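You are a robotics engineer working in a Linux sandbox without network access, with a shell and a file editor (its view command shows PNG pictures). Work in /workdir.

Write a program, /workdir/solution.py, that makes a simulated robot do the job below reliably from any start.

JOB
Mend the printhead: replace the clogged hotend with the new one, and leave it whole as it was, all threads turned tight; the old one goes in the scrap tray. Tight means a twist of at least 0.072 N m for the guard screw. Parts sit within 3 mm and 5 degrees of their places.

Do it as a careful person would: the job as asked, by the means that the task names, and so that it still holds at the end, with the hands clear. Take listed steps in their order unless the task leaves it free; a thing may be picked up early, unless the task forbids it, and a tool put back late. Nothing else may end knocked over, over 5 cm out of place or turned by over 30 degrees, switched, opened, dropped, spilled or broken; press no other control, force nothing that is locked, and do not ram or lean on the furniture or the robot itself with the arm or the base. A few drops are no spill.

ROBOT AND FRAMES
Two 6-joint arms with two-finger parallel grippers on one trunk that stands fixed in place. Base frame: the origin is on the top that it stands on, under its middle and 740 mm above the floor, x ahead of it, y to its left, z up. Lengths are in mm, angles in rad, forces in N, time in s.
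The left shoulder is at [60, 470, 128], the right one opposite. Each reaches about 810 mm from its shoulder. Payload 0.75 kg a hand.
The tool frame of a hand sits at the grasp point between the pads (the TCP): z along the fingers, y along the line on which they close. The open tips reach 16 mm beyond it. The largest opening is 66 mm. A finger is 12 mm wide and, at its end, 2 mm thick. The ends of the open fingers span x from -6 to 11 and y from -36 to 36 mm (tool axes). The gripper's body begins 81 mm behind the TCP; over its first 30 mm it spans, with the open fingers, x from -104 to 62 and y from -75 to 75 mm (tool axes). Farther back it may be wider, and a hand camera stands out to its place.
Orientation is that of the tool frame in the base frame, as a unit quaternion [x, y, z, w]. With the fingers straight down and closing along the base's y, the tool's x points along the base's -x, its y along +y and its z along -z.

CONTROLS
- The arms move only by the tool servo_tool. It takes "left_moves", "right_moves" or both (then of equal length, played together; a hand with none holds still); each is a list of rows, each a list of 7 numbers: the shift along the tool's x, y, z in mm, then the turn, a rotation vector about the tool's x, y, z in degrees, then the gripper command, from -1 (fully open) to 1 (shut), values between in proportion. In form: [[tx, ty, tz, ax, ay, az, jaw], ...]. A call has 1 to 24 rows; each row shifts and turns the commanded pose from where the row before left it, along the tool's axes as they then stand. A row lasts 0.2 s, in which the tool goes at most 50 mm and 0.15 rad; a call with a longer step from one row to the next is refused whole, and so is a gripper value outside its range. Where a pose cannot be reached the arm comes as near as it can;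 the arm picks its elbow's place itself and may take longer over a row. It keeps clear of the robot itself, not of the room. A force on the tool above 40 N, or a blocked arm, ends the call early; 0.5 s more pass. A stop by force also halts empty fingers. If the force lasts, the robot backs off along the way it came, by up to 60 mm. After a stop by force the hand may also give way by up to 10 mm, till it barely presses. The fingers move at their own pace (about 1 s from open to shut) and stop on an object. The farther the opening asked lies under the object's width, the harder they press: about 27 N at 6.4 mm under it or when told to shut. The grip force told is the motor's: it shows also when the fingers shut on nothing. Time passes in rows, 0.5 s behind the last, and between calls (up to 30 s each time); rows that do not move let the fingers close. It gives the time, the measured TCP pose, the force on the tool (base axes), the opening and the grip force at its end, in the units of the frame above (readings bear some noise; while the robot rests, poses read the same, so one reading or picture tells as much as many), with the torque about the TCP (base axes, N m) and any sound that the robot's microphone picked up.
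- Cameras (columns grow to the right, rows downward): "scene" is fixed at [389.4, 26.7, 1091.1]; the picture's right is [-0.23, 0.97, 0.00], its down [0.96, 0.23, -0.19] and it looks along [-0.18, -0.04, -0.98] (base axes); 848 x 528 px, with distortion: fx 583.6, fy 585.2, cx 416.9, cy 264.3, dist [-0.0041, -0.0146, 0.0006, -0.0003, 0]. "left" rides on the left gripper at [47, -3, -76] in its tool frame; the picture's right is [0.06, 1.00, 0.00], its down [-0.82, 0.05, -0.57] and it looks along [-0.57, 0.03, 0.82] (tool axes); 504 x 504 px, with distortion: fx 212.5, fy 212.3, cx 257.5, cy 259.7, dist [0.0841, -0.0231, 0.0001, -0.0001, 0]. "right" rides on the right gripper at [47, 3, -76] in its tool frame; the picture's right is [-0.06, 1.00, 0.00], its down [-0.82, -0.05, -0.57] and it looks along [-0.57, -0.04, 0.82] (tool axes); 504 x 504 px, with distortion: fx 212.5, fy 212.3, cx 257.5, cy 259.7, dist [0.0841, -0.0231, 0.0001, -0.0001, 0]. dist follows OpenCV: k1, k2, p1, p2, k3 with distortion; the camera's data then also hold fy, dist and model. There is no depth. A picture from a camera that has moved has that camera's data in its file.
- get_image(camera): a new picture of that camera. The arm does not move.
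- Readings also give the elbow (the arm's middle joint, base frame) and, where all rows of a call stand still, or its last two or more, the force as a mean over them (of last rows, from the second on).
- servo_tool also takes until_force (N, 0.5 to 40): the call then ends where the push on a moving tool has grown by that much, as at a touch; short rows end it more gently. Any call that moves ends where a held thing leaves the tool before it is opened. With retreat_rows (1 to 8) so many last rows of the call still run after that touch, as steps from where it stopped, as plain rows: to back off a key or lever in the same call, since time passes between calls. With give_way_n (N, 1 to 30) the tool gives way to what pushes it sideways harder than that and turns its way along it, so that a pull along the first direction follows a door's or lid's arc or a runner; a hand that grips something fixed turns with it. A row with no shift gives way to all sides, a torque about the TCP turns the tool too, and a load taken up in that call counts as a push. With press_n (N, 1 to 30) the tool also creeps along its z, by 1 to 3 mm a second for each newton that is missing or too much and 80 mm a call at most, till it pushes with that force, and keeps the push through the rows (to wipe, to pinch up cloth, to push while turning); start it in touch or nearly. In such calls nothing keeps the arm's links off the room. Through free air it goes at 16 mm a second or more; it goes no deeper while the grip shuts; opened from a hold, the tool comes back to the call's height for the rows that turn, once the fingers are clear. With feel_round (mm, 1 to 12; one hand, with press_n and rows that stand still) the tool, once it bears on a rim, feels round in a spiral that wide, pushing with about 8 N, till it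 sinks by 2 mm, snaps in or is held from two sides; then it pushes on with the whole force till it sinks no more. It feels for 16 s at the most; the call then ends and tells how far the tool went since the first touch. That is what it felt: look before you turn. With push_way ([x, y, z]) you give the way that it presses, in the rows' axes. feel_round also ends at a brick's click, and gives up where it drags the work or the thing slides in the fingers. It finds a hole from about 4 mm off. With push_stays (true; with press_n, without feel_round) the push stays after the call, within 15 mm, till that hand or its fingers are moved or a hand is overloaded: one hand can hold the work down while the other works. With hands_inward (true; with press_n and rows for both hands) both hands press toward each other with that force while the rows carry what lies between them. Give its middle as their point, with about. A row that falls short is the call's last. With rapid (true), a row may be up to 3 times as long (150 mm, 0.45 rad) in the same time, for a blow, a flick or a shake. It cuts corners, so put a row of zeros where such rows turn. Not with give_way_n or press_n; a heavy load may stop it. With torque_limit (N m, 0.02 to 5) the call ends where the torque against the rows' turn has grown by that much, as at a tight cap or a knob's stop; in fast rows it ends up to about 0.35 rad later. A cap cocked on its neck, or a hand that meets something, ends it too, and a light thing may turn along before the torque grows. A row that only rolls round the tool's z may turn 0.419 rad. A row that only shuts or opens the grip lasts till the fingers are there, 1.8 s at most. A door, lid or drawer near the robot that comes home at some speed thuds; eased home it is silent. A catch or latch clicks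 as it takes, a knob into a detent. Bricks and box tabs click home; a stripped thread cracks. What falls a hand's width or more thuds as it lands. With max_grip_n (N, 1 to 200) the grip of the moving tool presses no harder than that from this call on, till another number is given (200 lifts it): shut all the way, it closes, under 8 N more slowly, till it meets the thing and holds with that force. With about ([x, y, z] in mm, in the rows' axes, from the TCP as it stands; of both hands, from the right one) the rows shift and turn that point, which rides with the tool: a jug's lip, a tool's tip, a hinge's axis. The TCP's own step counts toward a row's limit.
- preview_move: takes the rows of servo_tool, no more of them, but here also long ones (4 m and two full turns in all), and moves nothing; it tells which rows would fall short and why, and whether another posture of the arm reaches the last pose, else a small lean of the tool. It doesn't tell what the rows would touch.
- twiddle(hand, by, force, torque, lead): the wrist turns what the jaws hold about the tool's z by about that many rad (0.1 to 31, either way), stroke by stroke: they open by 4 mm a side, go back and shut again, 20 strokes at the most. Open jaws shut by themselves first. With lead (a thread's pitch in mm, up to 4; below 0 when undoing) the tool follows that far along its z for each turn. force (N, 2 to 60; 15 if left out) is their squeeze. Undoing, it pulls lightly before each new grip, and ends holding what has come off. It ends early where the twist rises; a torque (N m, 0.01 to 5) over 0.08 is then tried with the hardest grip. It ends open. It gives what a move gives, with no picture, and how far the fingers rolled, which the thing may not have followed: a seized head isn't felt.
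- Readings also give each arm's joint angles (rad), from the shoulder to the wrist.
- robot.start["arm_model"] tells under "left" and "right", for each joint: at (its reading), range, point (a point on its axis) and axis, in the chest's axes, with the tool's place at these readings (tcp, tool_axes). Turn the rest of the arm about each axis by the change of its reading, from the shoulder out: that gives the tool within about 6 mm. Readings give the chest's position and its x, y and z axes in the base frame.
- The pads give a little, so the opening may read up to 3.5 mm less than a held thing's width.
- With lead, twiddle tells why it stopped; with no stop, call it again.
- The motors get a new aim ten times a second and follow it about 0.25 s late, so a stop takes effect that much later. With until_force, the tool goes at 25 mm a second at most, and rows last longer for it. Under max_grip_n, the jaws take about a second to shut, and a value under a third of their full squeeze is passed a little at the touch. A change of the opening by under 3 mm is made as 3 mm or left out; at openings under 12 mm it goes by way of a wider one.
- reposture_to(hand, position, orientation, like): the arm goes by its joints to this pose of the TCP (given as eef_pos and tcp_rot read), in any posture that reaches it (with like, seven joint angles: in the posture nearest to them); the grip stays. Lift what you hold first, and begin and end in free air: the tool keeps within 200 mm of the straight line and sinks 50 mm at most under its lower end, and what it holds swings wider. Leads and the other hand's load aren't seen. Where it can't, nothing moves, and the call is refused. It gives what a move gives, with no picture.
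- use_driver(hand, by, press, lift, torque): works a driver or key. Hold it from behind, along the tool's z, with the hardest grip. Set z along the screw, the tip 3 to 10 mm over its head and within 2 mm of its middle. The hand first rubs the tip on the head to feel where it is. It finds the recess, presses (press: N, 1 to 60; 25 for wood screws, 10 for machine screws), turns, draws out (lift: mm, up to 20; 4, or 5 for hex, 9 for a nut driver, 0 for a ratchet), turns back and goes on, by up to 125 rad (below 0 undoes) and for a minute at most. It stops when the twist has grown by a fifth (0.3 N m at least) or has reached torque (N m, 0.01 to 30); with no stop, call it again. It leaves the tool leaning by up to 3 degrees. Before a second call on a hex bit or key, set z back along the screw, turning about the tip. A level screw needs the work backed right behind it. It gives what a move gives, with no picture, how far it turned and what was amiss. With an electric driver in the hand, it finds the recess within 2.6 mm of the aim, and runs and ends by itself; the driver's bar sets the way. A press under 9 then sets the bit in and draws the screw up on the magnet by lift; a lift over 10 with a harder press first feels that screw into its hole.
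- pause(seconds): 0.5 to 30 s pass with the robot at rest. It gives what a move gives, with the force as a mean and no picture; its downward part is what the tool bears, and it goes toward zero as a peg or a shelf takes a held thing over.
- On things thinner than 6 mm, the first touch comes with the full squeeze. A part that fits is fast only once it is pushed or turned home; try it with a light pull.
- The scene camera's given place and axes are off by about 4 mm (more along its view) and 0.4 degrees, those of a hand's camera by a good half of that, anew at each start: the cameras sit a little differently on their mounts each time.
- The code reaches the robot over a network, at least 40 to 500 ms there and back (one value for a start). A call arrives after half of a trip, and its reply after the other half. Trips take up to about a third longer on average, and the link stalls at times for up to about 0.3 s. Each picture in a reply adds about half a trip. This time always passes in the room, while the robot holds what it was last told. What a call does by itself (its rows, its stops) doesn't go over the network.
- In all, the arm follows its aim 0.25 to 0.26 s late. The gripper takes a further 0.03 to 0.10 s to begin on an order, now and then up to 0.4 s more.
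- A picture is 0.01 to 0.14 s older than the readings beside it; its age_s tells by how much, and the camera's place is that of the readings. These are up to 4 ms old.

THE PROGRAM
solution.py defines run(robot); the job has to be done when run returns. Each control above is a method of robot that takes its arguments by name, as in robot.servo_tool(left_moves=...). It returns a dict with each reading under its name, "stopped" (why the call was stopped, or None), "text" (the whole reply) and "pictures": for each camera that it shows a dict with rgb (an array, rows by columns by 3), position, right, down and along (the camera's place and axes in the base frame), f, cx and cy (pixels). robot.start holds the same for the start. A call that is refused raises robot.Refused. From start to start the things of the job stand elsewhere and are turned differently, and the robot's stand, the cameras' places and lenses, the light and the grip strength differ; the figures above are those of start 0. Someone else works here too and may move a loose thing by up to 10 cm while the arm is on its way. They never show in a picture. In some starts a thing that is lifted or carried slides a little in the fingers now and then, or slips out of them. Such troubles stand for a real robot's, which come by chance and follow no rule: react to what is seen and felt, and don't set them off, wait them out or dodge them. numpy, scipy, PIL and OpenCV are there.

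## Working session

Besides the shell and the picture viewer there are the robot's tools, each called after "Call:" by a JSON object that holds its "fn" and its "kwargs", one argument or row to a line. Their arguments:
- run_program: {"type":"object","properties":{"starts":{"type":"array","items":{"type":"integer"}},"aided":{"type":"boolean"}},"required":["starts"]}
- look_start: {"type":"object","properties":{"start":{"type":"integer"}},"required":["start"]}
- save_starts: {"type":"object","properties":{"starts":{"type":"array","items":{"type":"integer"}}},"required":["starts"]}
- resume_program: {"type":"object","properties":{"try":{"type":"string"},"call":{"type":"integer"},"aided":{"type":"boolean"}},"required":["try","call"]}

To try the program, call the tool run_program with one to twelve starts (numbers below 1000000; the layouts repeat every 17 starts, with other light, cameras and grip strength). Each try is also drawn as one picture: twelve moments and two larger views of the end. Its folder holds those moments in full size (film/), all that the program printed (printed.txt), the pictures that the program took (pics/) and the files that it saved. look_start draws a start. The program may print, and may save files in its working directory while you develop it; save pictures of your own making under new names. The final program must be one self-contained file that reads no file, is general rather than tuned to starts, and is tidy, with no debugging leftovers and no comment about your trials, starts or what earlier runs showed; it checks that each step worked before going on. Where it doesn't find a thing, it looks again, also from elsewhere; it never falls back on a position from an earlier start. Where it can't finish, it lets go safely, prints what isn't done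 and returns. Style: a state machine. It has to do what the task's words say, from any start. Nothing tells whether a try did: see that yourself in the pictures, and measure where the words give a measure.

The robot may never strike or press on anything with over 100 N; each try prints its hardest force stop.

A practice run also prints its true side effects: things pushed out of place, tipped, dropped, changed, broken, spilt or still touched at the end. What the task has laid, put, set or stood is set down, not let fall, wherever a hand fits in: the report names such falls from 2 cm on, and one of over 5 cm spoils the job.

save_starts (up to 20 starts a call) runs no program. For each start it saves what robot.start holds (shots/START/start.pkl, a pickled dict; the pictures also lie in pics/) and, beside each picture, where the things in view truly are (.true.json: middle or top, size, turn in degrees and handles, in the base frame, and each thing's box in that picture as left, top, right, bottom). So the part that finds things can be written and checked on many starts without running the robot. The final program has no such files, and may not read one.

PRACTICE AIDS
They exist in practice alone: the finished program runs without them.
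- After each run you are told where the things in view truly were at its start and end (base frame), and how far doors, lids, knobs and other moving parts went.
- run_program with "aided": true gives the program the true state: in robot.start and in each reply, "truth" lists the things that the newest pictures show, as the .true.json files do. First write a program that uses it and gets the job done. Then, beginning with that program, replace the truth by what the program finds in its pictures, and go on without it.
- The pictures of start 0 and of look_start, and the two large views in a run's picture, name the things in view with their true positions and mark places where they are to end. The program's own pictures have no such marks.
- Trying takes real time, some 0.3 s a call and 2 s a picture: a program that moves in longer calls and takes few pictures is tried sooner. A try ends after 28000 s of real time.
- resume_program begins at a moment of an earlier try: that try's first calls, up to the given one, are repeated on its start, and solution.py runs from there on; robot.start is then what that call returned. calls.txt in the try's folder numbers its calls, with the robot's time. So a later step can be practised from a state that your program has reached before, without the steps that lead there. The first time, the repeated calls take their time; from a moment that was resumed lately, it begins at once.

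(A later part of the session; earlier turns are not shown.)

```bash
cd /workdir && cat src/60_job.py
```

```text
# --------------------------------------------------------------------------- the job

STEPS = ("survey", "calibrate", "unscrew", "guard_off", "duct_off", "clamp_off", "old_out", "scrap",
         "new_in", "clamp_on", "duct_on", "fan_on", "guard_on", "tighten", "finish")
PAD = shift(-3.8, 0, 0)
NECK, SKIRT = (POST_X, 0, 35), (-29, 0, 52)
BLOCK_TOP, DRIVER_REST = 70.0, 6.0
SEATED = (0.4, 0.4, 0.4, 0.005, 0.005, 0.008)
ASKEW = (4, 4, 4, 0.1, 0.1, 0.1)
JOLTED = (0.8, 0.8, 0.15, 0.002, 0.002, 0.015)
FAINT = 0.25
SHY = (-2.5, 0)
CLEAR_OF_POSTS = -31.5
HEAD_GLEAM = ((0.35, 0.5), (0.4, 0.15))
HOTEND_LEANS = ((-8, 0), (15, 0), (-25, 0), (-8, 12), (-8, -12), (15, 12), (15, -12), (38, 0), (-38, 0))
RETRY_OFFSETS = ((0, 0), (0, 0), (0.6, 0), (-0.6, 0), (0, 0.7), (0, -0.7), (1.2, 0), (-1.2, 0))


def pinches(point, yaw, turns):
    """Grasps with the fingertips at a point: the upright hand, either way round, after each of the turns about it."""
    return [about(point, turn) @ downward(point, (yaw + half) * DEG) @ shift(0, 0, -TIP) @ PAD
            for turn in turns for half in (0, 180)]


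class Hold:
    """A way to hold a piece: the hand's poses on it, what the jaws then read, and how far they open for it.

    The piece is taken as it lies in start, and set down as in end.
    """

    def __init__(self, grasps, width, opening, start, end):
        self.grasps, self.width, self.opening, self.start, self.end = grasps, width, opening, start, end
        self.upright = start[2, 2] > 0.99

    def fits(self, frame):
        return self.start[2, :3] @ frame[2, :3] > 0.9

    def off(self, tool, way):
        """The hand drawn back: straight up from an upright piece, along the fingers from any other."""
        return shift(0, 0, way) @ tool if self.upright else tool @ shift(0, 0, -way)


class Piece(Thing):
    """A thing that is handled. Of its holds the better ones come first; hold is the one that was used last."""

    def __init__(self, name, shape, rest, grasps, width, opening, counts, weight=0.0):
        super().__init__(name, shape, rest)
        self.holds = [Hold(grasps[:count], width, opening, self.lies[0], self.lies[0]) for count in counts]
        self.hold, self.weight = self.holds[0], weight

    def may_topple(self, axis, lying, pinch, width, tilts, left):
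        """Adds a hold for the piece toppled about an axis. The angles, in degrees, are the piece's as it lies,
        the hand's as it takes it, and the piece's as it is let go."""
        start, end = (self.shape.resting(spin(axis, angle * DEG)) for angle in (lying, left))
        grasps = pinches(pinch, np.arctan2(axis[0], -axis[1]) / DEG, [spin(axis, (tilt - lying) * DEG) for tilt in tilts])
        balls = np.array(HAND_BALLS)
        grasps = [grasp for grasp in grasps
                  if all((apply(lie @ grasp, balls[:, :3])[:, 2] - balls[:, 3]).min() > 12 for lie in (start, end))]
        self.holds.append(Hold(grasps, width, min(width + 18, FULL_OPENING), start, end))
        if not any(self.holds[-1].fits(lie) for lie in self.lies):
            self.lies.append(start)


class Part(Piece):
    """A part of the printhead.

    foot is its lowest height when seated, meets how far above its seat it first touches what guides it,
    guided from where on it finds its seat by itself, and catch where it may catch on the posts.
    Its first hold is the one for putting it in: once it is off, only the grasp that took it off.
    """

    def __init__(self, name, shape, foot, grasps, width, opening, meets, guided, catch=0, counts=(2, 2)):
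        super().__init__(name, shape, -foot, grasps, width, opening, counts)
        self.meets, self.guided, self.catch = meets, guided, catch
        self.lift = 66 - foot + 4 * (shape is GUARD)


def make_hotend(name, shape):
    """Only its first grasp leaves the posts room when it goes in; the leaning ones are for tight places."""
    grasps = pinches((-31, 0, 19), 180, [spin(X, roll * DEG) @ spin(Y, lean * DEG) for lean, roll in HOTEND_LEANS])
    hotend = Part(name, shape, 12, grasps, 20.8, 38, 7, 4, counts=(1, 2, 6, 14, 18))
    hotend.grip_play[3] = 0.1
    return hotend


def make_duct():
    """It is held by the rim round the fan; if it has toppled, by its fins or across its plate."""
    duct = Part("fan duct", DUCT, 10, pinches((-29, 0, 44.4), 90, [np.eye(4)]), 44.9, 54, 14, 11, catch=1)
    duct.guises = [(DUCT, about(DUCT.mark, spin(Z, turn))) for turn in (0, np.pi)]
    duct.may_topple(Y, 62, (-37.5, 0, 15.5), 39.5, (2,), 12)
    duct.may_topple(Y, -78.5, (-25, 0, 16), 39.5, (-8,), -22)
    duct.may_topple(Y, -180, (-31, 0, 22), 39.5, (-45,), -82)
    for side in (1, -1):
        duct.may_topple(X, 59 * side, (-26, -2 * side, 39.5), 51.5, np.multiply((14, 24, 4), side), 0)
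        duct.may_topple(X, 180 * side, (-26, -2 * side, 43), 51.5, (40 * side,), 78 * side)
    duct.may_topple(Y, 180, (-31, 0, 22), 39.5, (0,), 180)
    return duct


class Fan(Part):
    """It stays on the duct unless that falls. From its back it is turned over in two steps."""

    def __init__(self):
        super().__init__("small fan", FAN_HUB, 44, pinches((-29, 0, 49.5), 90, [np.eye(4)]), 39.5, 54, 4, 3.2)
        self.guises = [(FAN, about(FAN.mark, spin(X, turn))) for turn in (0, np.pi)]
        for lying, height, tilts, left in ((90, 50.5, (45, 52), 0), (180, 48, (45,), 90), (90, 49, (0,), 90), (180, 49, (0,), 180)):
            for axis, side in itertools.product((X, Y), (1, -1)):
                self.may_topple(axis, lying * side, (-29, 0, height), 39.5, np.multiply(tilts, side), left * side)

    def likeness(self, picture):
        """Only the top has a light sticker on its hub."""
        side = np.sign(apply(inverse(self.pose), picture.camera[:3, 3])[2] - 49)
        hub, frame = (np.median(sample(picture.log, picture.pixels(apply(self.pose, points))) @ BRIGHT)
                      for points in (grid((-31, -27), (-2, 2), [49 + 3.5 * side]), grid((-45, -13), (-16, 16), [49 + 5 * side])))
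        return side * (hub - frame - 0.45)


def make_driver():
    """It comes to lie on a side, or on an edge and its bar. A slanting hold lets it be stood in its block from there."""
    driver = Piece("electric driver", DRIVER, DRIVER_REST, [], 41.3, FULL_OPENING, [0], weight=4.5)
    for tilts, height in (((42, 34), 143), ((0,), 152)):
        for roll, width in ((0, 41.3), (90, 41.3), (57, 53), (123, 53)):
            axis = spin(Z, roll * DEG)[:3, 0]
            driver.may_topple(axis, 90, height * Z + 11 * np.cross(axis, Z), width, tilts, 90)
    driver.slanting = driver.holds[1:len(driver.lies)]
    for hold in driver.slanting:
        hold.grasps = [grasp for grasp in hold.grasps if grasp[2, 0] < 0]
    return driver


class Screw(Thing):
    def __init__(self, name, side):
        super().__init__(name, SCREW)
        self.seat, self.state = shift(POST_X, side * POST_Y), "unknown"

    def stands(self, height, state):
        """Notes how far the screw stands above its tight place in the guard."""
        self.place, self.state = self.seat @ shift(0, 0, height), state
        self.loosen((0.4, 0.4, 0.6, 0.005, 0.005, 0.008))

    def yellowness(self, picture, carriage):
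        """How much of the guard's yellow shows where the steel head is when it is down, and when it is up."""
        def tint(points):
            return sample(picture.log, picture.pixels(apply(carriage @ self.seat, points))) @ YELLOW

        disc = grid(np.arange(-4, 4.1, 0.8), np.arange(-4, 4.1, 0.8), [0])
        disc = disc[np.linalg.norm(disc, axis=1) < 3.9]
        guard = np.median(tint(grid((-16, -13, -10), (-2, 2), [57])))
        return [np.clip(tint(disc + (HEAD_TOP - 0.8 + height) * Z) / guard, 0, 1).mean() for height in (0, THREAD)]


class Job:
    """The state machine. Each state does one step, checks it, and names the next state."""

    def __init__(self, robot):
        self.robot = robot
        self.arms = [Arm(robot, "left"), Arm(robot, "right")]
        self.near, self.far = self.arms
        self.near.other, self.far.other = self.far, self.near
        self.nest, self.carriage = Thing("printhead", NEST), Thing("carriage", CARRIAGE)
        self.guard = Part("fan guard", GUARD, 50, pinches((-26, 0, 51), 90, [np.eye(4)]), 51, 66, 7, 1.5)
        self.clamp = Part("neck clamp", CLAMP, 29.3, pinches(NECK, 90, [np.eye(4)]), 12.7, 30, 22, 19, catch=5)
        self.old, self.new = make_hotend("clogged hotend", OLD_HOTEND), make_hotend("new hotend", NEW_HOTEND)
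        self.duct, self.fan, self.driver = make_duct(), Fan(), make_driver()
        self.screws = [Screw("left guard screw", 1), Screw("right guard screw", -1)]
        self.block, self.tray, self.leaflet = Thing("tool block", BLOCK), Thing("scrap tray", TRAY), Thing("leaflet", LEAFLET)
        self.bench = Bench(robot, self.arms, self.nest, [
            self.nest, self.carriage, self.old, self.new, self.clamp, self.duct, self.fan, self.guard, *self.screws,
            self.driver, self.block, self.tray, self.leaflet])
        self.room = None
        self.bar = self.bar_as_found = self.driver_yaw = None

    def run(self, state="survey"):
        failures = dict.fromkeys(STEPS, 0)
        while state != "done":
            following = self.attempt(getattr(self, state))
            failures[state] += following is None or following != "done" and STEPS.index(following) <= STEPS.index(state)
            if failures[state] > 7:
                return self.give_up(state)
            state = following or state
        print("Done: the new hotend is in, the guard screws are tight, and the clogged hotend lies in the scrap tray.")

    # ---- states

    def survey(self):
        """Lifts both hands, and finds the printhead and what stands in the way."""
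        for arm in self.arms:
            arm.hold()
            self.rise(arm)
        self.bench.find(self.nest, shape=PRINTHEAD)
        self.carriage.put(self.nest.pose, self.nest, JOLTED)
        for part in (self.old, self.clamp, self.duct, self.guard):
            part.put(self.nest.pose, self.carriage, SEATED)
        self.fan.put(self.nest.pose, self.duct, SEATED)
        for screw in self.screws:
            screw.put(self.nest.pose @ screw.seat, self.guard, SEATED)
        self.near, self.far = sorted(self.arms, key=lambda arm: norm(arm.shoulder - self.nest.middle))
        pictures = [self.bench.scene_picture()] + [arm.picture() for arm in self.arms]
        for thing in (self.leaflet, self.block, self.driver, self.tray, self.new):
            self.bench.spot(thing, pictures)
        return "calibrate"

    def calibrate(self):
        """Learns on the printhead what each arm's readings are off by, and then places all things anew."""
        guard = self.guard.middle
        self.near.stand_doubt = np.array([15, 15, 3, 0.003, 0.003, 0.02])
        self.learn_arm(self.near, [[self.near.facing(guard, turn + twist, tilt, distance + more) for more in (0, 40, 90) for twist in (0, -turn / 3)]
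                                   for turn, tilt, distance in ((0, 0, 230), (85, 0, 160), (-85, 0, 160), (0, 25, 180))])
        change = self.near.anchor()
        self.bench.scene_change = change @ self.bench.scene_change
        for thing in self.bench.things:
            thing.place = change @ thing.place if thing.on is None else thing.place
        self.near.stand_doubt = self.far.stand_doubt
        self.bench.travel(self.near, self.bench.perch(self.near))
        guard = self.guard.middle
        self.learn_arm(self.far, [[self.far.facing(guard, turn, tilt, distance) for distance in (210, 250, 300, 360) for turn in turns]
                                  for tilt, turns in ((15, (0, 20, -20)), (38, (0, 15, -15)), (25, (35, -35, 20, -20)))])
        self.look_round()
        return "unscrew"

    def unscrew(self):
        self.work_screws("loose")
        return "guard_off"

    def guard_off(self):
        if self.guard.on is self.carriage:
            self.map_room()
            self.take(self.near, self.guard, self.guard.holds[0])
            if not self.draw_off(self.guard):
                for screw in self.screws:
                    screw.state = "unknown"
                return "unscrew"
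        self.park(self.guard, self.near)
        return "duct_off"

    def duct_off(self):
        self.remove(self.duct)
        self.park(self.duct, self.near)
        return "clamp_off"

    def clamp_off(self):
        self.remove(self.clamp)
        self.park(self.clamp, self.near)
        return "old_out"

    def old_out(self):
        if self.old.on is self.carriage:
            self.map_room()
        self.remove(self.old, self.old.holds[1])
        return "scrap"

    def scrap(self):
        """Sets the clogged hotend down in the tray, and sees that it lies there."""
        bench, far, old = self.bench, self.far, self.old
        if old.on is self.carriage:
            return "old_out"
        if old.on is not None or not self.in_tray(old):
            self.fetch(far, old, old.holds[-1:])
        if old.on is far:
            self.lay(far, old, self.place_in_tray())
            self.tray.loosen(SPOTTED)
            old.loosen(SPOTTED)
        if self.tray.vague or old.vague:
            bench.visit(self.tray)
            bench.visit(old, least=FAINT)
        if not self.in_tray(old):
            raise Trouble("the clogged hotend does not lie in the tray")
        bench.travel(far, bench.perch(far))
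        return "new_in"

    def new_in(self):
        self.install(self.new)
        return "clamp_on"

    def clamp_on(self):
        self.install(self.clamp)
        return "duct_on"

    def duct_on(self):
        self.install(self.duct)
        return "fan_on"

    def fan_on(self):
        """The fan has stayed on the duct, unless that has had a fall."""
        bench, fan = self.bench, self.fan
        if fan.place is None or fan.on is self.duct:
            fan.shape = FAN_HUB
            fan.put(self.duct.pose, self.duct, (1, 1, 0.4, 0.005, 0.005, 0.008))
            if bench.observe(self.near, fan)[fan] > 0.6 or bench.observe(bench.face(fan), fan)[fan] > 0.6:
                fan.put(self.duct.pose, self.duct, SEATED)
                return "guard_on"
            self.lose_fan()
            bench.find(fan)
        self.install(fan)
        fan.put(self.duct.pose, self.duct)
        return "fan_on"

    def guard_on(self):
        self.install(self.guard)
        self.inspect_guard()
        return "tighten"

    def tighten(self):
        self.work_screws("tight")
        return "finish"

    def finish(self):
        """Takes the hands clear, and has a last look at the printhead and the tray."""
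        self.check_seated(self.guard)
        self.look_round()
        self.scrap()
        for arm in self.arms:
            self.bench.travel(arm, self.bench.perch(arm), FULL_OPENING)
        return "done"

    # ---- getting one's bearings

    def rise(self, arm):
        """Lifts the hand out of whatever it is among, leaning the arm back where it is far out, and takes it to its perch."""
< truncated lines 322-848 >
...   return
        if driver.toppled or driver.on is not None:
            self.fetch(far, driver, driver.slanting)
            self.stow_driver()
        holds = [leaning((0, 0, 146), np.pi / 2, tilt * DEG) for tilt in (36, 40, 44, 48, 52, 56)]
        hold = next((hold for hold in holds if all(far.reaches(self.over(screw, 35) @ hold) for screw in self.screws)), holds[-1])
        self.face_driver(hold)
        far.move(driver.pose @ hold @ shift(0, 0, -38), 14)
        driver.loosen((2, 2, 1.5, 0.02, 0.02, 0.04))
        self.block.put(flat(*apply(driver.pose, (0, 0, 60))[:2], yaw_of(self.block.pose)))
        picture = far.picture()
        if bench.observe(far, driver, self.block, picture=picture)[driver] < 0.5:
            raise Trouble("the driver is gone from before the hand")
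        self.read_bar(picture)
        self.bar_as_found = self.bar[1] if self.bar_as_found is None else self.bar_as_found
        yaw = yaw_of(inverse(self.block.pose) @ driver.pose)
        self.driver_yaw = yaw if self.driver_yaw is None else yaw + wrap(2 * (self.driver_yaw - yaw)) / 2
        far.move(driver.pose @ hold, 10, touch=True)
        far.settle(driver.pose @ hold, 0.8, 3)
        if abs(far.grip(0) - driver.holds[0].width) > 3:
            far.grip(FULL_OPENING)
            raise Trouble("the fingers did not shut on the driver as they should")
        self.note_grip(far, driver, driver.holds[0])
        start = far.pose
        for height, step in ((10, 3), (35, 8), (62, 8), (BLOCK_TOP + 24, 13)):
            far.move(shift(0, 0, height) @ start, step)
        self.check_hold(far, driver)

    def stow_driver(self):
        bench, far, driver, block = self.bench, self.far, self.driver, self.block

        ways = ([block.pose @ flat(0, 0, self.driver_yaw + turn * DEG, height) @ inverse(driver.place) for height in (0, BLOCK_TOP + 26)]
                for turn in (0, 20, -20, 180, 45, -45, 135, -135, 90, -90))
        poses = bench.choose(far, ways, 2, -10, ignore=[self.near], opening=FULL_OPENING, laden=False)
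        yaw = yaw_of(inverse(block.pose) @ poses[0] @ driver.place) if poses else self.driver_yaw

        def aim(height, x=0, y=0):
            return block.pose @ spin(Z, yaw) @ shift(x, y, height) @ inverse(driver.place)

        for _ in range(3):
            poses = bench.choose(far, ([aim(BLOCK_TOP + 26, x, y)] for y in (-62, -45) for x in (22, -22)), 14, 0)
            bench.travel(far, poses[0] if poses else aim(BLOCK_TOP + 26))
            self.check_hold(far, driver)
            block.loosen(ON_TABLE)
            if bench.sight(far, block):
                break
        far.move(aim(BLOCK_TOP + 16), 14)
        tip = driver.place[:3, 3]
        for x, y in ((0, 0), (0, 3.5), (0, -3.5), (3.5, 0), (-3.5, 0), (0, 7), (0, -7)):
            far.move(aim(BLOCK_TOP + 9, x, y), 5)
            far.settle(aim(BLOCK_TOP + 5, x, y), 0.9, 4, tip)
            far.move(aim(BLOCK_TOP - 6, x, y), 3, touch=True)
            if driver.pose[2, 3] < block.pose[2, 3] + BLOCK_TOP - 3:
                break
        else:
            raise Trouble("the driver does not find its hole")
        for height in (BLOCK_TOP - 16, 14, DRIVER_REST - 1):
            far.move(aim(height, x, y), 7 if height > 10 else 3, touch=True)
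            if driver.pose[2, 3] > block.pose[2, 3] + height + 6:
                raise Trouble("the driver does not go into its hole")
        far.weight = 0.0
        far.ease()
        far.grip(FULL_OPENING)
        driver.put(level(driver.pose, DRIVER_REST), doubt=(3, 3, 2, 0.03, 0.03, 0.05))
        far.move(far.pose @ shift(0, 0, -75), 14)
        bench.sight(far, driver)

    def set_bar(self, driving):
        """Pinches the bar's end in with the near hand, while the far hand holds the driver out to it."""
        bench, near, far, driver = self.bench, self.near, self.far, self.driver
        if self.bar[1] == driving:
            return
        side = -self.bar[0] if driving else self.bar[0]
        pinch = leaning((3 * side, -5, 109), -np.pi / 2, 70 * DEG) @ spin(Z, -side * 14 * DEG) @ shift(0, 0, -TIP) @ PAD
        yaw = far.heading(near.shoulder) - np.pi / 2
        stations = [flat(x, y, yaw, z) @ spin(X, 15 * DEG) @ shift(0, 0, -102)
                    for z in (260, 300) for x in (170, 140, 210, 250) for y in (0, 40, -40)]
        near_gap = bench.clearance(near, [far], FULL_OPENING)
        fitting = [station for station in stations
                   if all(near.reaches(tool) and near_gap(near.joints(tool)) > MARGIN for tool in (station @ pinch, station @ pinch @ shift(0, 0, -70)))]
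        bench.travel(near, bench.perch(near), FULL_OPENING)
        poses = bench.choose(far, ([station @ inverse(driver.place)] for station in fitting))
        if not poses:
            raise Trouble("no room to switch the driver")
        bench.travel(far, poses[0])
        self.check_hold(far, driver)
        bench.travel(near, driver.pose @ pinch @ shift(0, 0, -70), meet=True)
        for back, doubt in ((32, (5, 5, 5, 0.03, 0.03, 0.03)), (0, (2, 2, 2, 0.02, 0.02, 0.02))):
            driver.loosen(doubt)
            if bench.observe(near, driver)[driver] < 0.45:
                raise Trouble("the near camera does not show the driver")
            near.move(driver.pose @ pinch @ shift(0, 0, -back), 10)
        near.move(driver.pose @ pinch)
        with contextlib.suppress(Trouble):  # a bar that snaps over may be reported as a lost hold
            for force in (8, 18, 32):
                if near.grip(0, max_grip_n=force) < 47.5 or "click" in near.heard:
                    break
        near.grip(FULL_OPENING, max_grip_n=200)
        near.move(near.pose @ shift(0, 0, -70), 14)
        driver.loosen(IN_HAND)
        picture = near.picture()
        bench.observe(near, driver, picture=picture)
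        self.read_bar(picture)
        bench.travel(near, bench.perch(near), meet=True)
        self.check_hold(far, driver)
        if self.bar[1] != driving:
            raise Trouble("the driver's bar did not switch")

    def turn_screw(self, screw, wanted):
        """Sets the bit into a screw under the eyes of both hands, and pushes, which makes the driver run."""
        bench, near, far, driver = self.bench, self.near, self.far, self.driver
        hovers = ([self.over(screw, 24, turn * DEG) @ inverse(driver.place)] for turn in (0, 10, -10, 20, -20))
        poses = bench.choose(far, hovers, ignore=[self.nest, near])
        if not poses:
            self.stow_driver()
            raise Trouble(f"the driver does not reach the {screw.name}")
        turn = yaw_of(poses[0] @ driver.place) - yaw_of(self.over(screw, 0))

        def aim(height):
            return self.over(screw, height, turn) @ inverse(driver.place)

        def watch(view):
            bench.travel(near, view, FULL_OPENING, meet=True)
            if bench.observe(near, driver, screw)[driver] < 0.45:
                raise Trouble("the near camera does not show the bit")

        bench.travel(far, poses[0])
        self.check_hold(far, driver)
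        far.move(aim(12), 6)
        pairs = ([near.facing(screw.middle, side + swing, tilt, distance, 33) for side in (40, -40)]
                 for swing in (0, 20, -20, 40, -40) for distance in (235, 265) for tilt in (22, 12))
        views = bench.choose(near, pairs, 18, 8)
        if not views:
            raise Trouble(f"no clear view of the {screw.name}")
        for _ in range(5):
            views.sort(key=lambda view: norm(view[:3, 3] - near.pose[:3, 3]))
            driver.loosen((2, 2, 2, 0.01, 0.01, 0.01))
            watch(views[0])
            watch(views[1])
            done = self.set_bit(screw, aim) and self.run_driver(wanted)
            self.draw_bit()
            if done:
                screw.stands(0 if wanted == "tight" else THREAD, wanted)
            else:
                screw.loosen((0.5, 0.5, 2, 0.003, 0.003, 0.003))
            far.move(aim(24 if done else 14), 6)
            self.check_hold(far, driver)
            if done:
                return
        self.stow_driver()
        raise Trouble(f"the {screw.name} does not turn {wanted}")

    @property
    def bit_height(self):
        """How far the bit's tip is above where it stands in a tight screw."""
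        return apply(inverse(self.carriage.pose), self.driver.pose[:3, 3])[2] - HEAD_TOP + RECESS

    def set_bit(self, screw, aim):
        """Lowers the bit lightly onto a screw. Tells whether it came to stand in the recess."""
        far, driver = self.far, self.driver
        for within in (1.2, 0.8):
            far.settle(aim(4), within, 3, driver.place[:3, 3])
            self.bench.observe(self.near, driver)
        far.nudge(-3 * Z, -6 * Z, -9 * Z)
        miss = driver.pose[:3, 3] - screw.middle
        return norm(miss[:2]) < 3.6 and -RECESS - 3 < miss[2] < 1.5

    def run_driver(self, wanted):
        """Pushes on the driver, which makes it run, till its clutch clicks or the screw has risen out of its thread."""
        start, heights = self.driver.pose[:2, 3], []
        for _ in self.far.press([4, 8] + [13] * 16):
            heights.append(self.bit_height)
            if norm(self.driver.pose[:2, 3] - start) > 4:
                break
            if wanted == "tight" and "click" in self.far.heard:
                return heights[-1] < THREAD / 2
            if wanted == "loose" and len(heights) > 7 and heights[-1] - heights[-4] < 0.4:
                return heights[-1] > THREAD / 2 or heights[-1] - min(heights) > 0.8 * THREAD
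        return False

    def draw_bit(self):
        """Lifts the bit out of the recess, turning it to and fro so that it does not take the carriage along."""
        far, start, tip = self.far, self.far.pose, self.driver.pose[:3, 3]
        for swing in (2.5, 4, 6):
            steps = [(0, swing), (0, swing), (1, 0.5), (2, swing), (3, 0.5), (4, swing), (4.5, swing / 2), (4.5, swing / 2)]
            far.follow([far.joints(far.reading_for(shift(0, 0, up) @ about(tip, spin(Z, turn * DEG)) @ start))
                        for up, turn in steps], touch=True)
            self.driver.widen(IN_HAND)
            if not self.carriage_lifted(self.near, self.driver):
                return
        raise Trouble("the bit sticks in the screw")

    def inspect_guard(self):
        """Looks from two sides whether the guard lies flat, and whether each screw's head is down or up."""
        bench, near, guard = self.bench, self.near, self.guard
        between = apply(guard.pose, (POST_X - 10, 0, HEAD_TOP))
        views = bench.choose(near, ([near.facing(between, swing + side, tilt, distance) for side in (40, -40)]
                                    for distance in (140, 165) for tilt in (28, 18) for swing in (0, 25, -25)))
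        if not views:
            raise Trouble("no clear view of the screws")
        guard.put(self.carriage.pose, self.carriage, (1, 1, 1.5, 0.05, 0.05, 0.02))
        shares, yellow = [], []
        for view in views:
            bench.travel(near, view, FULL_OPENING)
            picture = near.picture()
            shares.append(bench.observe(near, guard, picture=picture)[guard])
            picture.camera = near.pose @ near.mount
            yellow.append([screw.yellowness(picture, self.carriage.pose) for screw in self.screws])
        gap = self.guard_gap()
        guard.put(self.carriage.pose, self.carriage, SEATED)
        if max(shares) < 0.45 or gap > 2.3:
            raise Trouble("the fan guard does not lie flat in its place")
        for screw, (down, up) in zip(self.screws, np.mean(yellow, 0)):
            contradicts = down - up > -0.06 if screw.state == "tight" else down - up < 0
            screw.stands(THREAD * (down - up > -0.03), "unknown" if contradicts else screw.state)
            if min(down, up) > 0.4:
                raise Trouble(f"the {screw.name} is not to be seen in its place")

    # ---- when a step fails

    def recover(self):
        """Notes what the hands have lost, takes them clear, and looks at everything anew."""
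        for arm in self.arms:
            arm.ease()
            for piece in self.held(arm):
                if arm.opening < piece.hold.width - 4:
                    self.note_fall(arm, piece)
                elif isinstance(piece, Part) and self.on_guides(piece):
                    self.let_go(arm, piece, self.carriage.pose, self.carriage)
        for arm in (self.near, self.far):
            self.back_off(arm)
        self.look_round()

    def note_fall(self, arm, piece):
        """The duct may leave its fan in the fingers, and the new hotend may come to lie on another side."""
        fan, arm.weight = self.fan, 0.0
        if fan.on is piece:
            frame = fan.pose
            self.lose_fan()
            if abs(arm.opening - fan.holds[0].width) < 2.5:
                fan.put(frame)
                self.note_grip(arm, fan, fan.holds[0])
        if piece is self.new:
            piece.guises = [(NEW_HOTEND, np.eye(4)), (ROLLED_HOTEND, np.eye(4))]
        piece.put(piece.grounded(piece.pose), doubt=SPOTTED)
        piece.fallen = True

    def lose_fan(self):
        fan = self.fan
        fan.shape, fan.on, fan.place, fan.fallen = FAN, None, None, True
        fan.holds[0].grasps = [shift(0, 0, 5) @ grasp for grasp in self.duct.holds[0].grasps]

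    def on_guides(self, part):
        place = apply(inverse(self.carriage.pose) @ part.pose, NECK) - NECK
        return norm(place[:2]) < 2.5 and place[2] < part.guided

    def back_off(self, arm):
        """Draws a hand out from among things: an empty one backward, a laden one upward."""
        laden = bool(self.bench.load(arm))
        gap = self.bench.clearance(arm)
        if not laden:
            arm.grip(np.clip(arm.opening + 14, 30, FULL_OPENING), max_grip_n=200)
        for _ in range(4):
            target = shift(0, 0, 25) @ arm.pose if laden else arm.pose @ shift(0, 0, -25)
            if gap(arm.joints(arm.pose)) > 12 or not arm.reaches(target):
                break
            arm.move(target, 7, touch=True)

    def give_up(self, state):
        """Puts down what the hands hold, takes them clear, and tells what is left to do."""
        for arm in self.arms:
            for thing in self.held(arm):
                for _ in range(3):
                    if thing.on is arm:
                        self.attempt(self.stow_driver if thing is self.driver else lambda: self.park(thing, arm))
            self.attempt(lambda: self.bench.travel(arm, self.bench.perch(arm)))
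        print("Not done:", ", ".join(STEPS[STEPS.index(state):]))

    def attempt(self, step):
        """Gives what a step gives; if it fails, says why and recovers as far as that goes."""
        for action in (step, self.recover, self.recover):
            try:
                return action()
            except (Trouble, self.robot.Refused) as trouble:
                print("Trouble:", trouble)


def run(robot):
    Job(robot).run()
```

```bash
cd /workdir && sed -n 318,600p src/60_job.py
```

```text
    # ---- getting one's bearings

    def rise(self, arm):
        """Lifts the hand out of whatever it is among, leaning the arm back where it is far out, and takes it to its perch."""
        path = [arm.joints(arm.read)]
        while arm.forward(path[-1])[2, 3] < 330:
            _, wrist, tool = arm.links(path[-1])
            far_out = norm((wrist - arm.shoulder)[:2]) > 260
            path.append(path[-1] - (0, 0.04, 0, 0, 0, 0) if far_out else arm.joints(shift(0, 0, 20) @ tool))
        arm.follow(path, FULL_OPENING)
        self.bench.travel(arm, self.bench.perch(arm), FULL_OPENING)

    def learn_arm(self, arm, views):
        """Looks at the printhead from one pose out of each list of views."""
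        chosen = [poses[0] for poses in (self.bench.choose(arm, ([view] for view in options), good=45, least=20) for options in views) if poses]
        if not any(self.bench.travel(arm, view) and arm.calibrate_camera() for view in chosen):
            raise Trouble(f"the {arm.side} camera does not show its fingers")
        for view in chosen:
            self.bench.travel(arm, view)
            doubt = ((14, 0.07), (6, 0.04), (3, 0.015))[min(len(arm.sightings), 2)]
            self.bench.observe(arm, hand=doubt)
        if len(arm.sightings) < 2:
            raise Trouble(f"the {arm.side} camera does not show the printhead")

    def map_room(self):
        """Takes the hands to their perches, and notes where the table is bare. Gives the pictures."""
        bench = self.bench
        perched = [arm for arm in (self.far, self.near)
                   if bench.travel(arm, bench.perch(arm), None if bench.load(arm) else FULL_OPENING, must=False)]
        pictures = [arm.picture() for arm in perched] + [bench.scene_picture()]
        self.room = Room(pictures)
        return pictures

    def look_round(self):
        """Looks again for all that stands loose on the table.

        A part that has fallen over the printhead, and does not show beside it, is taken to lie on the carriage.
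        """
        bench, pictures = self.bench, self.map_room()
        if self.leaflet.place is None:
            bench.spot(self.leaflet, pictures)
        loose = [thing for thing in (self.block, self.driver, self.tray, self.guard, self.duct, self.clamp, self.new, self.old, self.fan)
                 if (thing.on is None or thing.fallen) and (thing is not self.fan or thing.place is not None)]
        missing = [thing for thing in loose if not bench.spot(thing, pictures, None if thing.place is None else 150)]
        for thing in loose:
            if thing.fallen and thing is not self.driver and (np.abs(apply(inverse(self.nest.pose), thing.middle)[:2]) < (72, 55)).all():
                frame = level(thing.pose, 0) if thing is self.new and thing not in missing else self.carriage.pose
                thing.put(frame, self.carriage, SEATED if thing is self.old else ASKEW)
            elif thing in missing and thing.vague:
                bench.find(thing, must=thing.place is None)

    # ---- taking and laying parts

    def grasp_for(self, arm, piece, frame, hold, least=4):
        """The best grasp of a hold for a piece that lies at frame, or None."""
        ignore = [piece, arm.other] + [self.nest] * int(piece.on is self.carriage)
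        grasps = sorted(hold.grasps, key=lambda grasp: (round(1 + (hold.start @ grasp)[2, 2], 3), abs(arm.joints(frame @ grasp)[5]) > 2.2))
        options = ([frame @ grasp, hold.off(frame @ grasp, 45)] for grasp in grasps)
        poses = self.bench.choose(arm, options, 16, least, ignore=ignore, opening=hold.opening, table=False, laden=False)
        return poses and inverse(frame) @ poses[0]

    def way_to_take(self, arms, piece, frame, holds, least):
        """The first hand and hold that get at a piece which lies at frame, or None."""
        return next(((arm, hold) for hold in holds for arm in arms
                     if hold.fits(frame) and self.grasp_for(arm, piece, frame, hold, least) is not None), None)

    def take(self, arm, piece, hold):
        """Shuts the fingers on a piece, where it sits or lies. They take aim above the table, and above the duct, which tips."""
        bench, seated = self.bench, piece.on is self.carriage
        for other in self.held(arm):
            self.park(other, arm)
        opening = hold.opening + 18 * (seated and piece in (self.old, self.new))
        for _ in range(4):
            grasp = self.grasp_for(arm, piece, piece.pose, hold) if hold.fits(piece.pose) else None
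            if grasp is None:
                raise Trouble(f"the {arm.side} hand cannot get at the {piece.name}")
            bench.travel(arm, hold.off(piece.pose @ grasp, 45), opening)
            if not seated:
                piece.widen(ON_TABLE)
            if seated and self.carriage_lifted(arm):
                self.seat_carriage()
            elif seated or bench.sight(arm, piece):
                break
        else:
            raise Trouble(f"the {piece.name} does not stay in one place")
        hover = 0 if seated or not hold.upright else {self.guard: 4, self.duct: 3}.get(piece, 0)
        for _ in range(3):
            arm.move(hold.off(piece.pose @ grasp, 17), 14)
            if not seated:
                piece.loosen((1.5, 1.5, 1, 0.006, 0.006, 0.03))
            if bench.observe(arm, piece)[piece] < 0.45 and not seated:
                raise Trouble(f"the {piece.name} is gone from under the hand")
            if not seated:
                piece.place[2, 3] += max(0, apply(piece.grounded(piece.pose), piece.shape.mark)[2] - 1.5 - piece.middle[2])
            target = piece.pose @ grasp
            arm.settle(shift(0, 0, hover) @ target, 1.2 if hover else 0.7, 5, (0, 0, TIP), (hold.off(target, 10) - target)[:3, 3])
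            if hover and piece is self.guard:
                arm.nudge(-2 * Z, -4 * Z)
            elif hover:
                arm.dip(np.clip(arm.pose[2, 3] - target[2, 3] - 0.3, 0.1, 6), 2)
            if abs(arm.grip(0) - hold.width) < 2.5:
                if seated:
                    hold.grasps = [grasp]
                return self.note_grip(arm, piece, hold)
            arm.grip(opening)
        if not seated:
            piece.loosen(SPOTTED)
        raise Trouble(f"the fingers did not shut on the {piece.name} as they should")

    def note_grip(self, arm, piece, hold):
        piece.put(piece.pose, arm, piece.grip_play * IN_HAND)
        piece.hold, piece.fallen, arm.weight = hold, False, piece.weight

    def held(self, arm):
        return [thing for thing in self.bench.things if thing.on is arm]

    def fetch(self, taker, piece, wanted):
        """Gets a piece into a hand by one of the wanted holds. If need be, it is first turned over or laid elsewhere."""
        bench, arms = self.bench, (self.near, self.far)

        def suits(frame):
            frame = piece.grounded(frame)
            if not any(hold.fits(frame) for hold in wanted):
                return self.way_to_take(arms, piece, frame, [hold for hold in piece.holds if not hold.fits(hold.end)], 14)
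            direct = piece.on is taker or piece.hold.upright
            return self.way_to_take([taker], piece, frame, wanted if direct else piece.holds, 14)

        for _ in range(5):
            if piece.on is None:
                if piece.vague or piece.fallen:
                    bench.visit(piece, least=FAINT if piece is self.old else 0.5)
                holds = [hold for hold in piece.holds if hold.fits(piece.pose)]
                detour = ([taker], holds, 9) if piece.toppled else (arms, holds[:-1], 9)
                ways = (self.way_to_take(able, piece, piece.pose, choice, least)
                        for able, choice, least in (([taker], wanted, 9), detour, ([taker], wanted, 4), (arms, holds, 4)))
                arm, hold = next(filter(None, ways), (taker, wanted[0]))
                if arm is not taker or hold not in wanted:
                    self.map_room()
                self.take(arm, piece, hold)
                arm.move(shift(0, 0, 35) @ arm.pose, 12)
                self.check_hold(arm, piece)
            holder = piece.on
            if holder is taker and piece.hold in wanted:
                return
            yaws = yaw_of(holder.pose) - yaw_of(piece.hold.end @ inverse(piece.place)) + np.array([0, 45, -45, 90, -90, 135, -135, 180]) * DEG
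            self.lay(holder, piece, self.free_spot(holder, piece, (self.nest.middle[0], 0), yaws, suits))
            bench.sight(holder, piece)
            if holder is not taker:
                bench.travel(holder, bench.perch(holder))
        raise Trouble(f"the {piece.name} does not come to lie as it should")

    def check_hold(self, arm, thing):
        """Makes sure that a thing is still in the fingers, and sees how it lies there now."""
        if arm.opening < thing.hold.width - 4:
            raise Trouble(f"the {thing.name} has slipped from the fingers")
        if thing is self.old:
            return
        picture, before, fits = arm.picture(), thing.place, []
        for doubt in (IN_HAND, (5, 5, 5, 0.15, 0.15, 0.15)):
            thing.put(arm.pose @ before, arm, thing.grip_play * doubt)
            share = self.bench.observe(arm, thing, picture=picture)[thing]
            fits.append((share - 0.08 * len(fits), thing.place, thing.doubt))
            if share > 0.7:
                break
        _, thing.place, thing.doubt = max(fits, key=lambda fit: fit[0])

    def raised(self, part):
        """How far a part is above its seat, in line with the posts."""
        return apply(inverse(self.carriage.pose) @ part.pose, NECK)[2] - NECK[2]

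    def carriage_lifted(self, arm, *subjects):
        """Tells, by a look, whether the carriage has come up out of its nest."""
        carriage = self.carriage
        carriage.place = level(carriage.place, 0)
        carriage.loosen((0.8, 0.8, 1.5, 0.025, 0.025, 0.015))
        self.bench.observe(arm, *subjects)
        if carriage.place[2, 3] > 1.5 or tilt_of(carriage.place) > 0.025:
            return True
        carriage.place = level(carriage.place, 0)
        carriage.loosen(JOLTED)
        return False

    def seat_carriage(self):
        """Takes the carriage by its motor, and draws it off the nest's rim so that it sinks back."""
        arm, carriage = self.near, self.carriage
        grasps = [downward((56, 0, 31), yaw) @ shift(0, 0, -TIP) @ PAD for yaw in (0, np.pi)]
        poses = self.bench.choose(arm, ([shift(0, 0, up) @ carriage.pose @ grasp for up in (0, 45)] for grasp in grasps),
                                  ignore=[self.nest], opening=FULL_OPENING, table=False)
        if not poses:
            raise Trouble("the near hand cannot get at the motor")
        grasp = inverse(carriage.pose) @ poses[0]
        self.bench.travel(arm, poses[1], FULL_OPENING)
        if not self.carriage_lifted(arm):
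            return
        arm.move(shift(0, 0, 17) @ carriage.pose @ grasp, 14)
        arm.settle(carriage.pose @ grasp, 1.0, 3)
        arm.grip(0)
        held = inverse(carriage.pose) @ arm.pose
        rounds = [shift(radius * np.cos(angle), radius * np.sin(angle), height) for radius, angle, height
                  in zip(np.linspace(4, 0, 17), np.arange(17) * np.pi / 4, np.linspace(7, 0, 17))]
        arm.follow([arm.joints(arm.reading_for(self.nest.pose @ step @ held)) for step in rounds], touch=True)
        arm.ease()
        arm.grip(FULL_OPENING)
        arm.move(shift(0, 0, 45) @ arm.pose, 12)
        carriage.place = np.eye(4)

    def draw_off(self, part):
        """Lifts a part that the fingers hold off the carriage, swaying it where it catches. If it won't come, lets go."""
        arm, start = self.near, self.near.pose
        posts, axes = apply(self.carriage.pose, (POST_X, 0, 42)), self.carriage.pose[:3, :3]
        height = part.catch + 4.5

        def lag():
            return start[2, 3] + height - arm.pose[2, 3]

        def sway():
            heights = np.minimum(height + np.linspace(-lag(), lag(), 14), height)
            tilts = [3 * DEG * axes @ (np.sin(angle), np.cos(angle), 0) for angle in np.arange(14) * np.pi / 4]
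            arm.follow([arm.joints(arm.reading_for(shift(0, 0, up) @ about(posts, pose(turn=tilt)) @ start))
                        for up, tilt in [*zip(heights, tilts), *[(height, 0 * Z)] * 2]], touch=True)

        while height < part.meets + 9:
            if not part.catch or height > part.catch + 5:
                arm.move(shift(0, 0, height) @ start, 2.5, touch=True)
            for _ in range(3):
                if part.catch and lag() > 2.3:
                    sway()
            lifted = (lag() > 2.3 or height > part.meets + 4) and self.carriage_lifted(arm, part)
            if lifted and self.raised(part) < part.catch + 5:
                arm.move(shift(0, 0, 1) @ start, 3, touch=True)
                self.let_go(arm, part, self.carriage.pose, self.carriage)
                return False
            height += 2.5 if lag() > 2.3 else 4.5
        arm.move(shift(0, 0, part.lift) @ start, 8)
        self.check_hold(arm, part)
        return True

    def remove(self, part, hold=None):
        """Takes a part off the carriage, with a fresh grip as often as it binds."""
        for _ in range(6):
            if part.on is not self.carriage:
                return
            self.take(self.near, part, hold or part.holds[0])
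            self.draw_off(part)
        if part.on is self.carriage:
            raise Trouble(f"the {part.name} does not come off")

    def let_go(self, arm, piece, frame, on=None):
        arm.weight = 0.0
        arm.ease()
        arm.grip(piece.hold.opening)
        piece.put(frame, on, SEATED if on is self.carriage else ON_TABLE)
        piece.fallen = not piece.hold.upright
        arm.move(piece.hold.off(arm.pose, 45), 12)

    def lay(self, arm, piece, frame):
        """Sets a piece down at a pose, feeling for the ground."""
        def aim(height):
            return shift(0, 0, height) @ frame @ inverse(piece.place)

        self.bench.travel(arm, aim(45))
        self.check_hold(arm, piece)
        arm.move(aim(7), 13)
        for height in (-1, -3.5, -6):
            before = arm.pose[2, 3]
            arm.move(aim(height), 2.5, touch=True)
            if arm.pose[2, 3] - aim(height)[2, 3] > 1.8 or before - arm.pose[2, 3] < 0.7:
                break
        if arm.pose[2, 3] - aim(0)[2, 3] > 8:
            raise Trouble(f"something is in the way under the {piece.name}")
        self.let_go(arm, piece, shift(0, 0, frame[2, 3] - piece.hold.end[2, 3]) @ piece.grounded(piece.pose))

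    def free_spot(self, arm, piece, towards, yaws, suits=lambda frame: True):
        """A place on the bare table, as near to a point as may be, for the piece that a hand holds."""
        hold, tool = piece.hold, inverse(piece.place)
        fingers = np.array([(0, side * (hold.opening / 2 + 8), TIP) for side in (1, -1)])
        footprint = np.vstack([piece.shape.points, apply(tool, fingers)])
        lie = shift(*-apply(hold.end @ tool, (0, 0, TIP))[:2]) @ hold.end
        waiting = [thing.middle[:2] for thing in (self.new, self.old) if thing.on is None]
        cells = grid(np.arange(-150, 450, 15), np.arange(-420, 421, 15))
        cells = cells[self.room(cells) > 14]

        def options():
```

```bash
cd /workdir && sed -n 600,850p src/60_job.py
```

```text
        def options():
            for cell in cells[np.argsort(np.linalg.norm(cells - towards, axis=1))][:500 if hold.upright else None]:
                for yaw in yaws:
                    frame = flat(*cell, yaw) @ lie
                    points = apply(frame, footprint)
                    if self.room(points).min() > 13 and all(np.linalg.norm(points[:, :2] - other, axis=1).min() > 75 for other in waiting):
                        poses = [frame @ tool, shift(0, 0, 50) @ frame @ tool, hold.off(frame @ tool, 45)]
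                        if all(map(arm.reaches, poses)) and suits(frame):
                            yield poses

        poses = self.bench.choose(arm, options(), 26, 8, opening=hold.opening, table=False)
        if not poses:
            raise Trouble(f"no room on the table for the {piece.name}")
        return poses[0] @ piece.place

    def park(self, piece, arm):
        """Lays the piece that a hand holds on the table, on that hand's side of the printhead."""
        if piece.on is arm:
            side = unit(arm.shoulder[:2] - self.nest.middle[:2])
            yaws = yaw_of(self.nest.pose) + np.array([0, 45, -45, 90, -90] + [135, -135, 180] * (not piece.hold.upright)) * DEG
            self.lay(arm, piece, self.free_spot(arm, piece, apply(self.nest.pose, GUARD.mark)[:2] + 130 * side, yaws))
            self.bench.sight(arm, piece)

    def in_tray(self, hotend):
        ends = apply(inverse(self.tray.pose) @ hotend.pose, [(-62, 0, 23), (-2, 0, 23)])
        return (np.abs(ends[:, :2]) < (62, 52)).all()

    def place_in_tray(self):
        """Brings the clogged hotend over the tray, wherever that now stands, and gives the pose for it there."""
        bench, far, old = self.bench, self.far, self.old
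        for _ in range(4):
            frames = (self.tray.pose @ flat(x, y, yaw * DEG, 4) @ old.lies[0] @ shift(3)
                      for x, y in ((0, 0), (12, 0), (-12, 0), (0, 8), (0, -8)) for yaw in range(0, 360, 30))
            options = sorted(([shift(0, 0, up) @ frame @ inverse(old.place) for up in (0, 70)] for frame in frames),
                             key=lambda poses: abs(far.joints(poses[0])[5]) // 0.9)
            poses = bench.choose(far, options, opening=old.hold.opening, ignore=[self.tray], table=False)
            if not poses:
                raise Trouble("no way into the scrap tray")
            bench.travel(far, poses[1])
            self.tray.widen(ON_TABLE)
            if bench.sight(far, self.tray):
                return poses[0] @ old.place
        raise Trouble("the scrap tray does not stay in one place")

    # ---- putting parts in

    def install(self, part):
        """Takes a part from the table, or off again if it sits askew, and lowers it onto its seat."""
        arm = self.near
        self.remove(part)
        self.fetch(arm, part, part.holds[:1])
        self.bench.travel(arm, self.above_seat(part, part.lift + 6))
        self.check_hold(arm, part)
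        if part is self.guard:
            self.land_guard()
        else:
            self.land(part)
        self.let_go(arm, part, self.carriage.pose, self.carriage)
        self.check_seated(part)

    def above_seat(self, part, height, offset=SHY):
        """The hand's pose that has a part so high over its seat."""
        return self.carriage.pose @ shift(*offset, height) @ inverse(part.place)

    def come_down(self, part, target, within, tries):
        self.near.settle(target, within, tries, apply(part.place, NECK), self.carriage.pose[:3, :3] @ (*SHY, 10))

    def land(self, part):
        """Tries for the seat a few times. If the part has turned in the fingers meanwhile, lays it down for a fresh grip."""
        self.near.move(self.above_seat(part, part.meets + 7), 10)
        for offset in np.subtract(RETRY_OFFSETS, (0.4 * (part is self.new), 0)):
            self.check_hold(self.near, part)
            if part is self.new and apply(inverse(part.place), (3.8, 0, -20))[0] > CLEAR_OF_POSTS:
                break
            self.come_down(part, self.above_seat(part, part.meets + 2, offset), 0.5, 4)
            if self.lower(part) < part.guided:
                return
            self.near.move(self.above_seat(part, part.meets + 4, offset), 4)
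        self.near.move(self.above_seat(part, part.lift), 8)
        self.map_room()
        self.park(part, self.near)
        raise Trouble(f"the {part.name} does not find its seat")

    def screw_misses(self):
        """How far, by a look, the screws in the held guard are off their posts: first the one under the camera."""
        guard, side = self.guard, int(np.sign(self.guard.place[0, 1]))
        guard.loosen((0.4, 0.4, 0.4, 0.008, 0.008, 0.008))
        proud = shift(0, 0, max(0, THREAD - self.raised(guard)))
        screws = self.screws[::side]
        for screw in screws:
            screw.put(guard.pose @ screw.seat @ proud, guard, (1.3, 1.3, 0.1, 0.002, 0.002, 0.002))
        shares = self.bench.observe(self.near, guard, *screws)
        misses = np.array([apply(inverse(self.carriage.pose), screw.middle)[:2] - screw.seat[:2, 3] for screw in screws])
        misses[[shares[screw] < 0.45 for screw in screws]] = 9
        return misses - np.multiply(HEAD_GLEAM, (1, side))

    def screws_in_posts(self, leeway=1.25):
        first, second = self.screw_misses()
        return norm(first) < leeway and norm(second - first) < leeway

    def land_guard(self):
        """Lowers the screws into their posts, and then the guard over the fan.

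        A screw that has missed is drawn straight up again before it has room to topple.
        """
        arm, guard = self.near, self.guard
        for side, offset in zip(itertools.cycle((1, -1)), RETRY_OFFSETS):
            if self.raised(guard) > guard.meets:
                self.aim_screws(offset)
            for height, leeway in ((guard.meets - 1.2, 1.6), (THREAD + 0.6, 1.25)):
                for _ in range(5):
                    if self.raised(guard) > height + 0.4:
                        arm.dip(min(1.2, self.raised(guard) - height))
                if not self.screws_in_posts(leeway):
                    arm.dip(self.raised(guard) - guard.meets - 4, 6)
                    break
            else:
                self.land_skirt(side)
                if self.guard_gap() < 2:
                    return
        raise Trouble("the fan guard does not find its seat")

    def aim_screws(self, offset):
        """The screws hang loosely in the guard, so it is they that are brought over the posts."""
        arm, guard, carriage = self.near, self.guard, self.carriage
        arm.move(shift(0, 0, max(0, guard.meets + 9 - self.raised(guard))) @ arm.pose, 3)
        arm.move(self.above_seat(guard, guard.lift, (-26, 0)), 10)
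        carriage.loosen(JOLTED)
        self.check_hold(arm, guard)
        arm.move(self.above_seat(guard, guard.meets + 10), 10)
        self.come_down(guard, self.above_seat(guard, guard.meets + 5, (0, 0)), 1.0, 3)
        wanted, aims = np.array(offset) - (arm.dip_drift(2.3) @ carriage.pose[:3, :3])[:2], []
        for attempt in range(7):
            misses = self.screw_misses() - wanted
            if np.abs(misses).max() > 6:
                raise Trouble("a screw does not hang in the guard")
            askew = np.sign(guard.place[0, 1]) * (misses[0, 0] - misses[1, 0])
            if attempt and norm(misses.mean(0)) + max(0, abs(askew) / 2 - 0.3) < 0.3 + 0.06 * attempt:
                break
            now = inverse(carriage.pose) @ guard.pose
            aims.append([*apply(now, (POST_X, 0, HEAD_TOP))[:2] - (POST_X, 0) - misses.mean(0), yaw_of(now) + 0.7 * askew / (2 * POST_Y)])
            x, y, yaw = np.mean(aims, 0)
            aim = carriage.pose @ shift(x, y, guard.meets + 2.3) @ about(NECK, spin(Z, yaw))
            self.come_down(guard, aim @ inverse(guard.place), 0.45, 4)

    def land_skirt(self, side):
        """Dips a corner of the guard's skirt beside the loose fan, draws it against the fan, and lowers the rest."""
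        arm, guard = self.near, self.guard
        corner, axis = np.array([1, side, 0]), unit(np.array([-0.6 * side, 1, 0]))
        for height, out, dip in ((5.4, 1.5, 0), (5.0, 1.5, 5), (4.8, -1.5, 5), (2.5, -1.5, 1), (-1, 0, 0)):
            tilted = shift(*(out * corner + height * Z)) @ about(SKIRT, spin(axis, dip * DEG))
            arm.move(self.carriage.pose @ tilted @ inverse(guard.place), 2.5, touch=True)
        self.check_hold(arm, guard)

    def guard_gap(self):
        """How far the guard's highest corner is above its seat."""
        return apply(inverse(self.carriage.pose) @ self.guard.pose, grid((-50, -8), (-21, 21), [0]))[:, 2].max()

    def lower(self, part):
        """Lowers a part from just above its guides for as long as it sinks. Gives how high it is left.

        The hotend comes down a little short of its place, and slides on till its groove drops over the saddle.
        """
        arm, height = self.near, part.meets
        arm.nudge(-2.5 * Z, -5.5 * Z)
        for _ in range(4):
            if part is self.new and self.raised(part) > 4:
                arm.nudge(0.7 * self.carriage.pose[:3, 0])
        for _ in range(3):
            if part is not self.new:
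                arm.feel(3, 5)
            self.check_hold(arm, part)
            height, before = self.raised(part), height
            if height < 1 or before - height < 1.5:
                break
            if part is self.new:
                arm.nudge(*np.linspace(0, -(height + 1) * Z, 3)[1:])
        return height

    def check_seated(self, part):
        for _ in range(3):
            part.put(self.carriage.pose, self.carriage, (1, 1, 2.5, 0.03, 0.03, 0.02))
            if not self.carriage_lifted(self.near, part):
                break
            view = self.near.pose
            self.seat_carriage()
            self.bench.travel(self.near, view)
        share = self.bench.observe(self.near, part)[part]
        leeway = 3.0 if part in (self.new, self.clamp) else 1.8
        if share < 0.55 or self.raised(part) > leeway or tilt_of(part.place) > 1.7 * leeway * DEG:
            raise Trouble(f"the {part.name} does not sit right")
        part.put(self.carriage.pose, self.carriage, SEATED)

    # ---- the electric driver

    def work_screws(self, wanted):
        if any(screw.state != wanted for screw in self.screws):
            self.take_driver()
            self.set_bar(wanted == "tight")
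            for screw in sorted(self.screws, key=lambda screw: norm(screw.middle - self.far.shoulder)):
                if screw.state != wanted:
                    self.turn_screw(screw, wanted)
        if self.driver.on is not None or self.driver.fallen or self.bar[1] != self.bar_as_found:
            self.take_driver()
            self.set_bar(self.bar_as_found)
            self.stow_driver()
        self.inspect_guard()
        for screw in self.screws:
            if screw.state != wanted:
                raise Trouble(f"the {screw.name} is not {wanted} yet")

    def over(self, screw, height, turn=0.0):
        """The driver's pose with its tip so high over a screw's head."""
        point = screw.middle + Z * height
        return flat(*point[:2], self.far.heading(point) - np.pi / 2 + turn, point[2])

    def read_bar(self, picture):
        """Sees toward which side the bar's red end points, and whether it sticks out."""
        frame = inverse(picture.camera) @ self.driver.pose
        bars = list(itertools.product((1, -1), (False, True)))
        nudged = [frame @ shift(x, 0, z) for x in (0, -1, 1) for z in (0, -1, 1)]
        self.bar = max(bars, key=lambda bar: contrast(picture, bar_shape(*bar), nudged, 1.6).max())

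    def face_driver(self, hold):
        """Brings the far hand before one of the two black pads of the driver's square body."""
        bench, far, driver = self.bench, self.far, self.driver
        if driver.vague:
            driver.put(self.block.pose @ shift(0, 0, DRIVER_REST), doubt=SPOTTED)
        for _ in range(4):
            ways = [way for way in (driver.pose, driver.pose @ spin(Z, np.pi)) if far.reaches(way @ shift(0, 0, BLOCK_TOP + 24) @ hold)]
            ways.sort(key=lambda way: -way[:2, 1] @ (driver.middle - far.shoulder)[:2])
            options = ([way @ hold @ shift(0, 0, -back) for back in (0, 75)] for way in ways)
            poses = bench.choose(far, options, 8, 0, ignore=[driver], opening=FULL_OPENING)
            if not poses:
                raise Trouble("the far hand cannot get at the driver")
            driver.put(poses[0] @ inverse(hold), doubt=(5, 5, 2, 0.03, 0.03, 0.08))
            bench.travel(far, poses[1], FULL_OPENING)
            if bench.sight(far, driver):
                picture = far.picture()
                pad = picture.pixels(apply(driver.pose, grid([0], [-21], (140, 158, 176))))
                if np.median(sample(picture.log, pad) @ GREEN) < 0.3:
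                    return
                driver.put(driver.pose @ spin(Z, np.pi / 2))
        raise Trouble("the driver does not stay in one place")

    def take_driver(self):
        bench, far, driver = self.bench, self.far, self.driver
        if driver.on is far and driver.hold.upright:
            return
        if driver.toppled or driver.on is not None:
            self.fetch(far, driver, driver.slanting)
```

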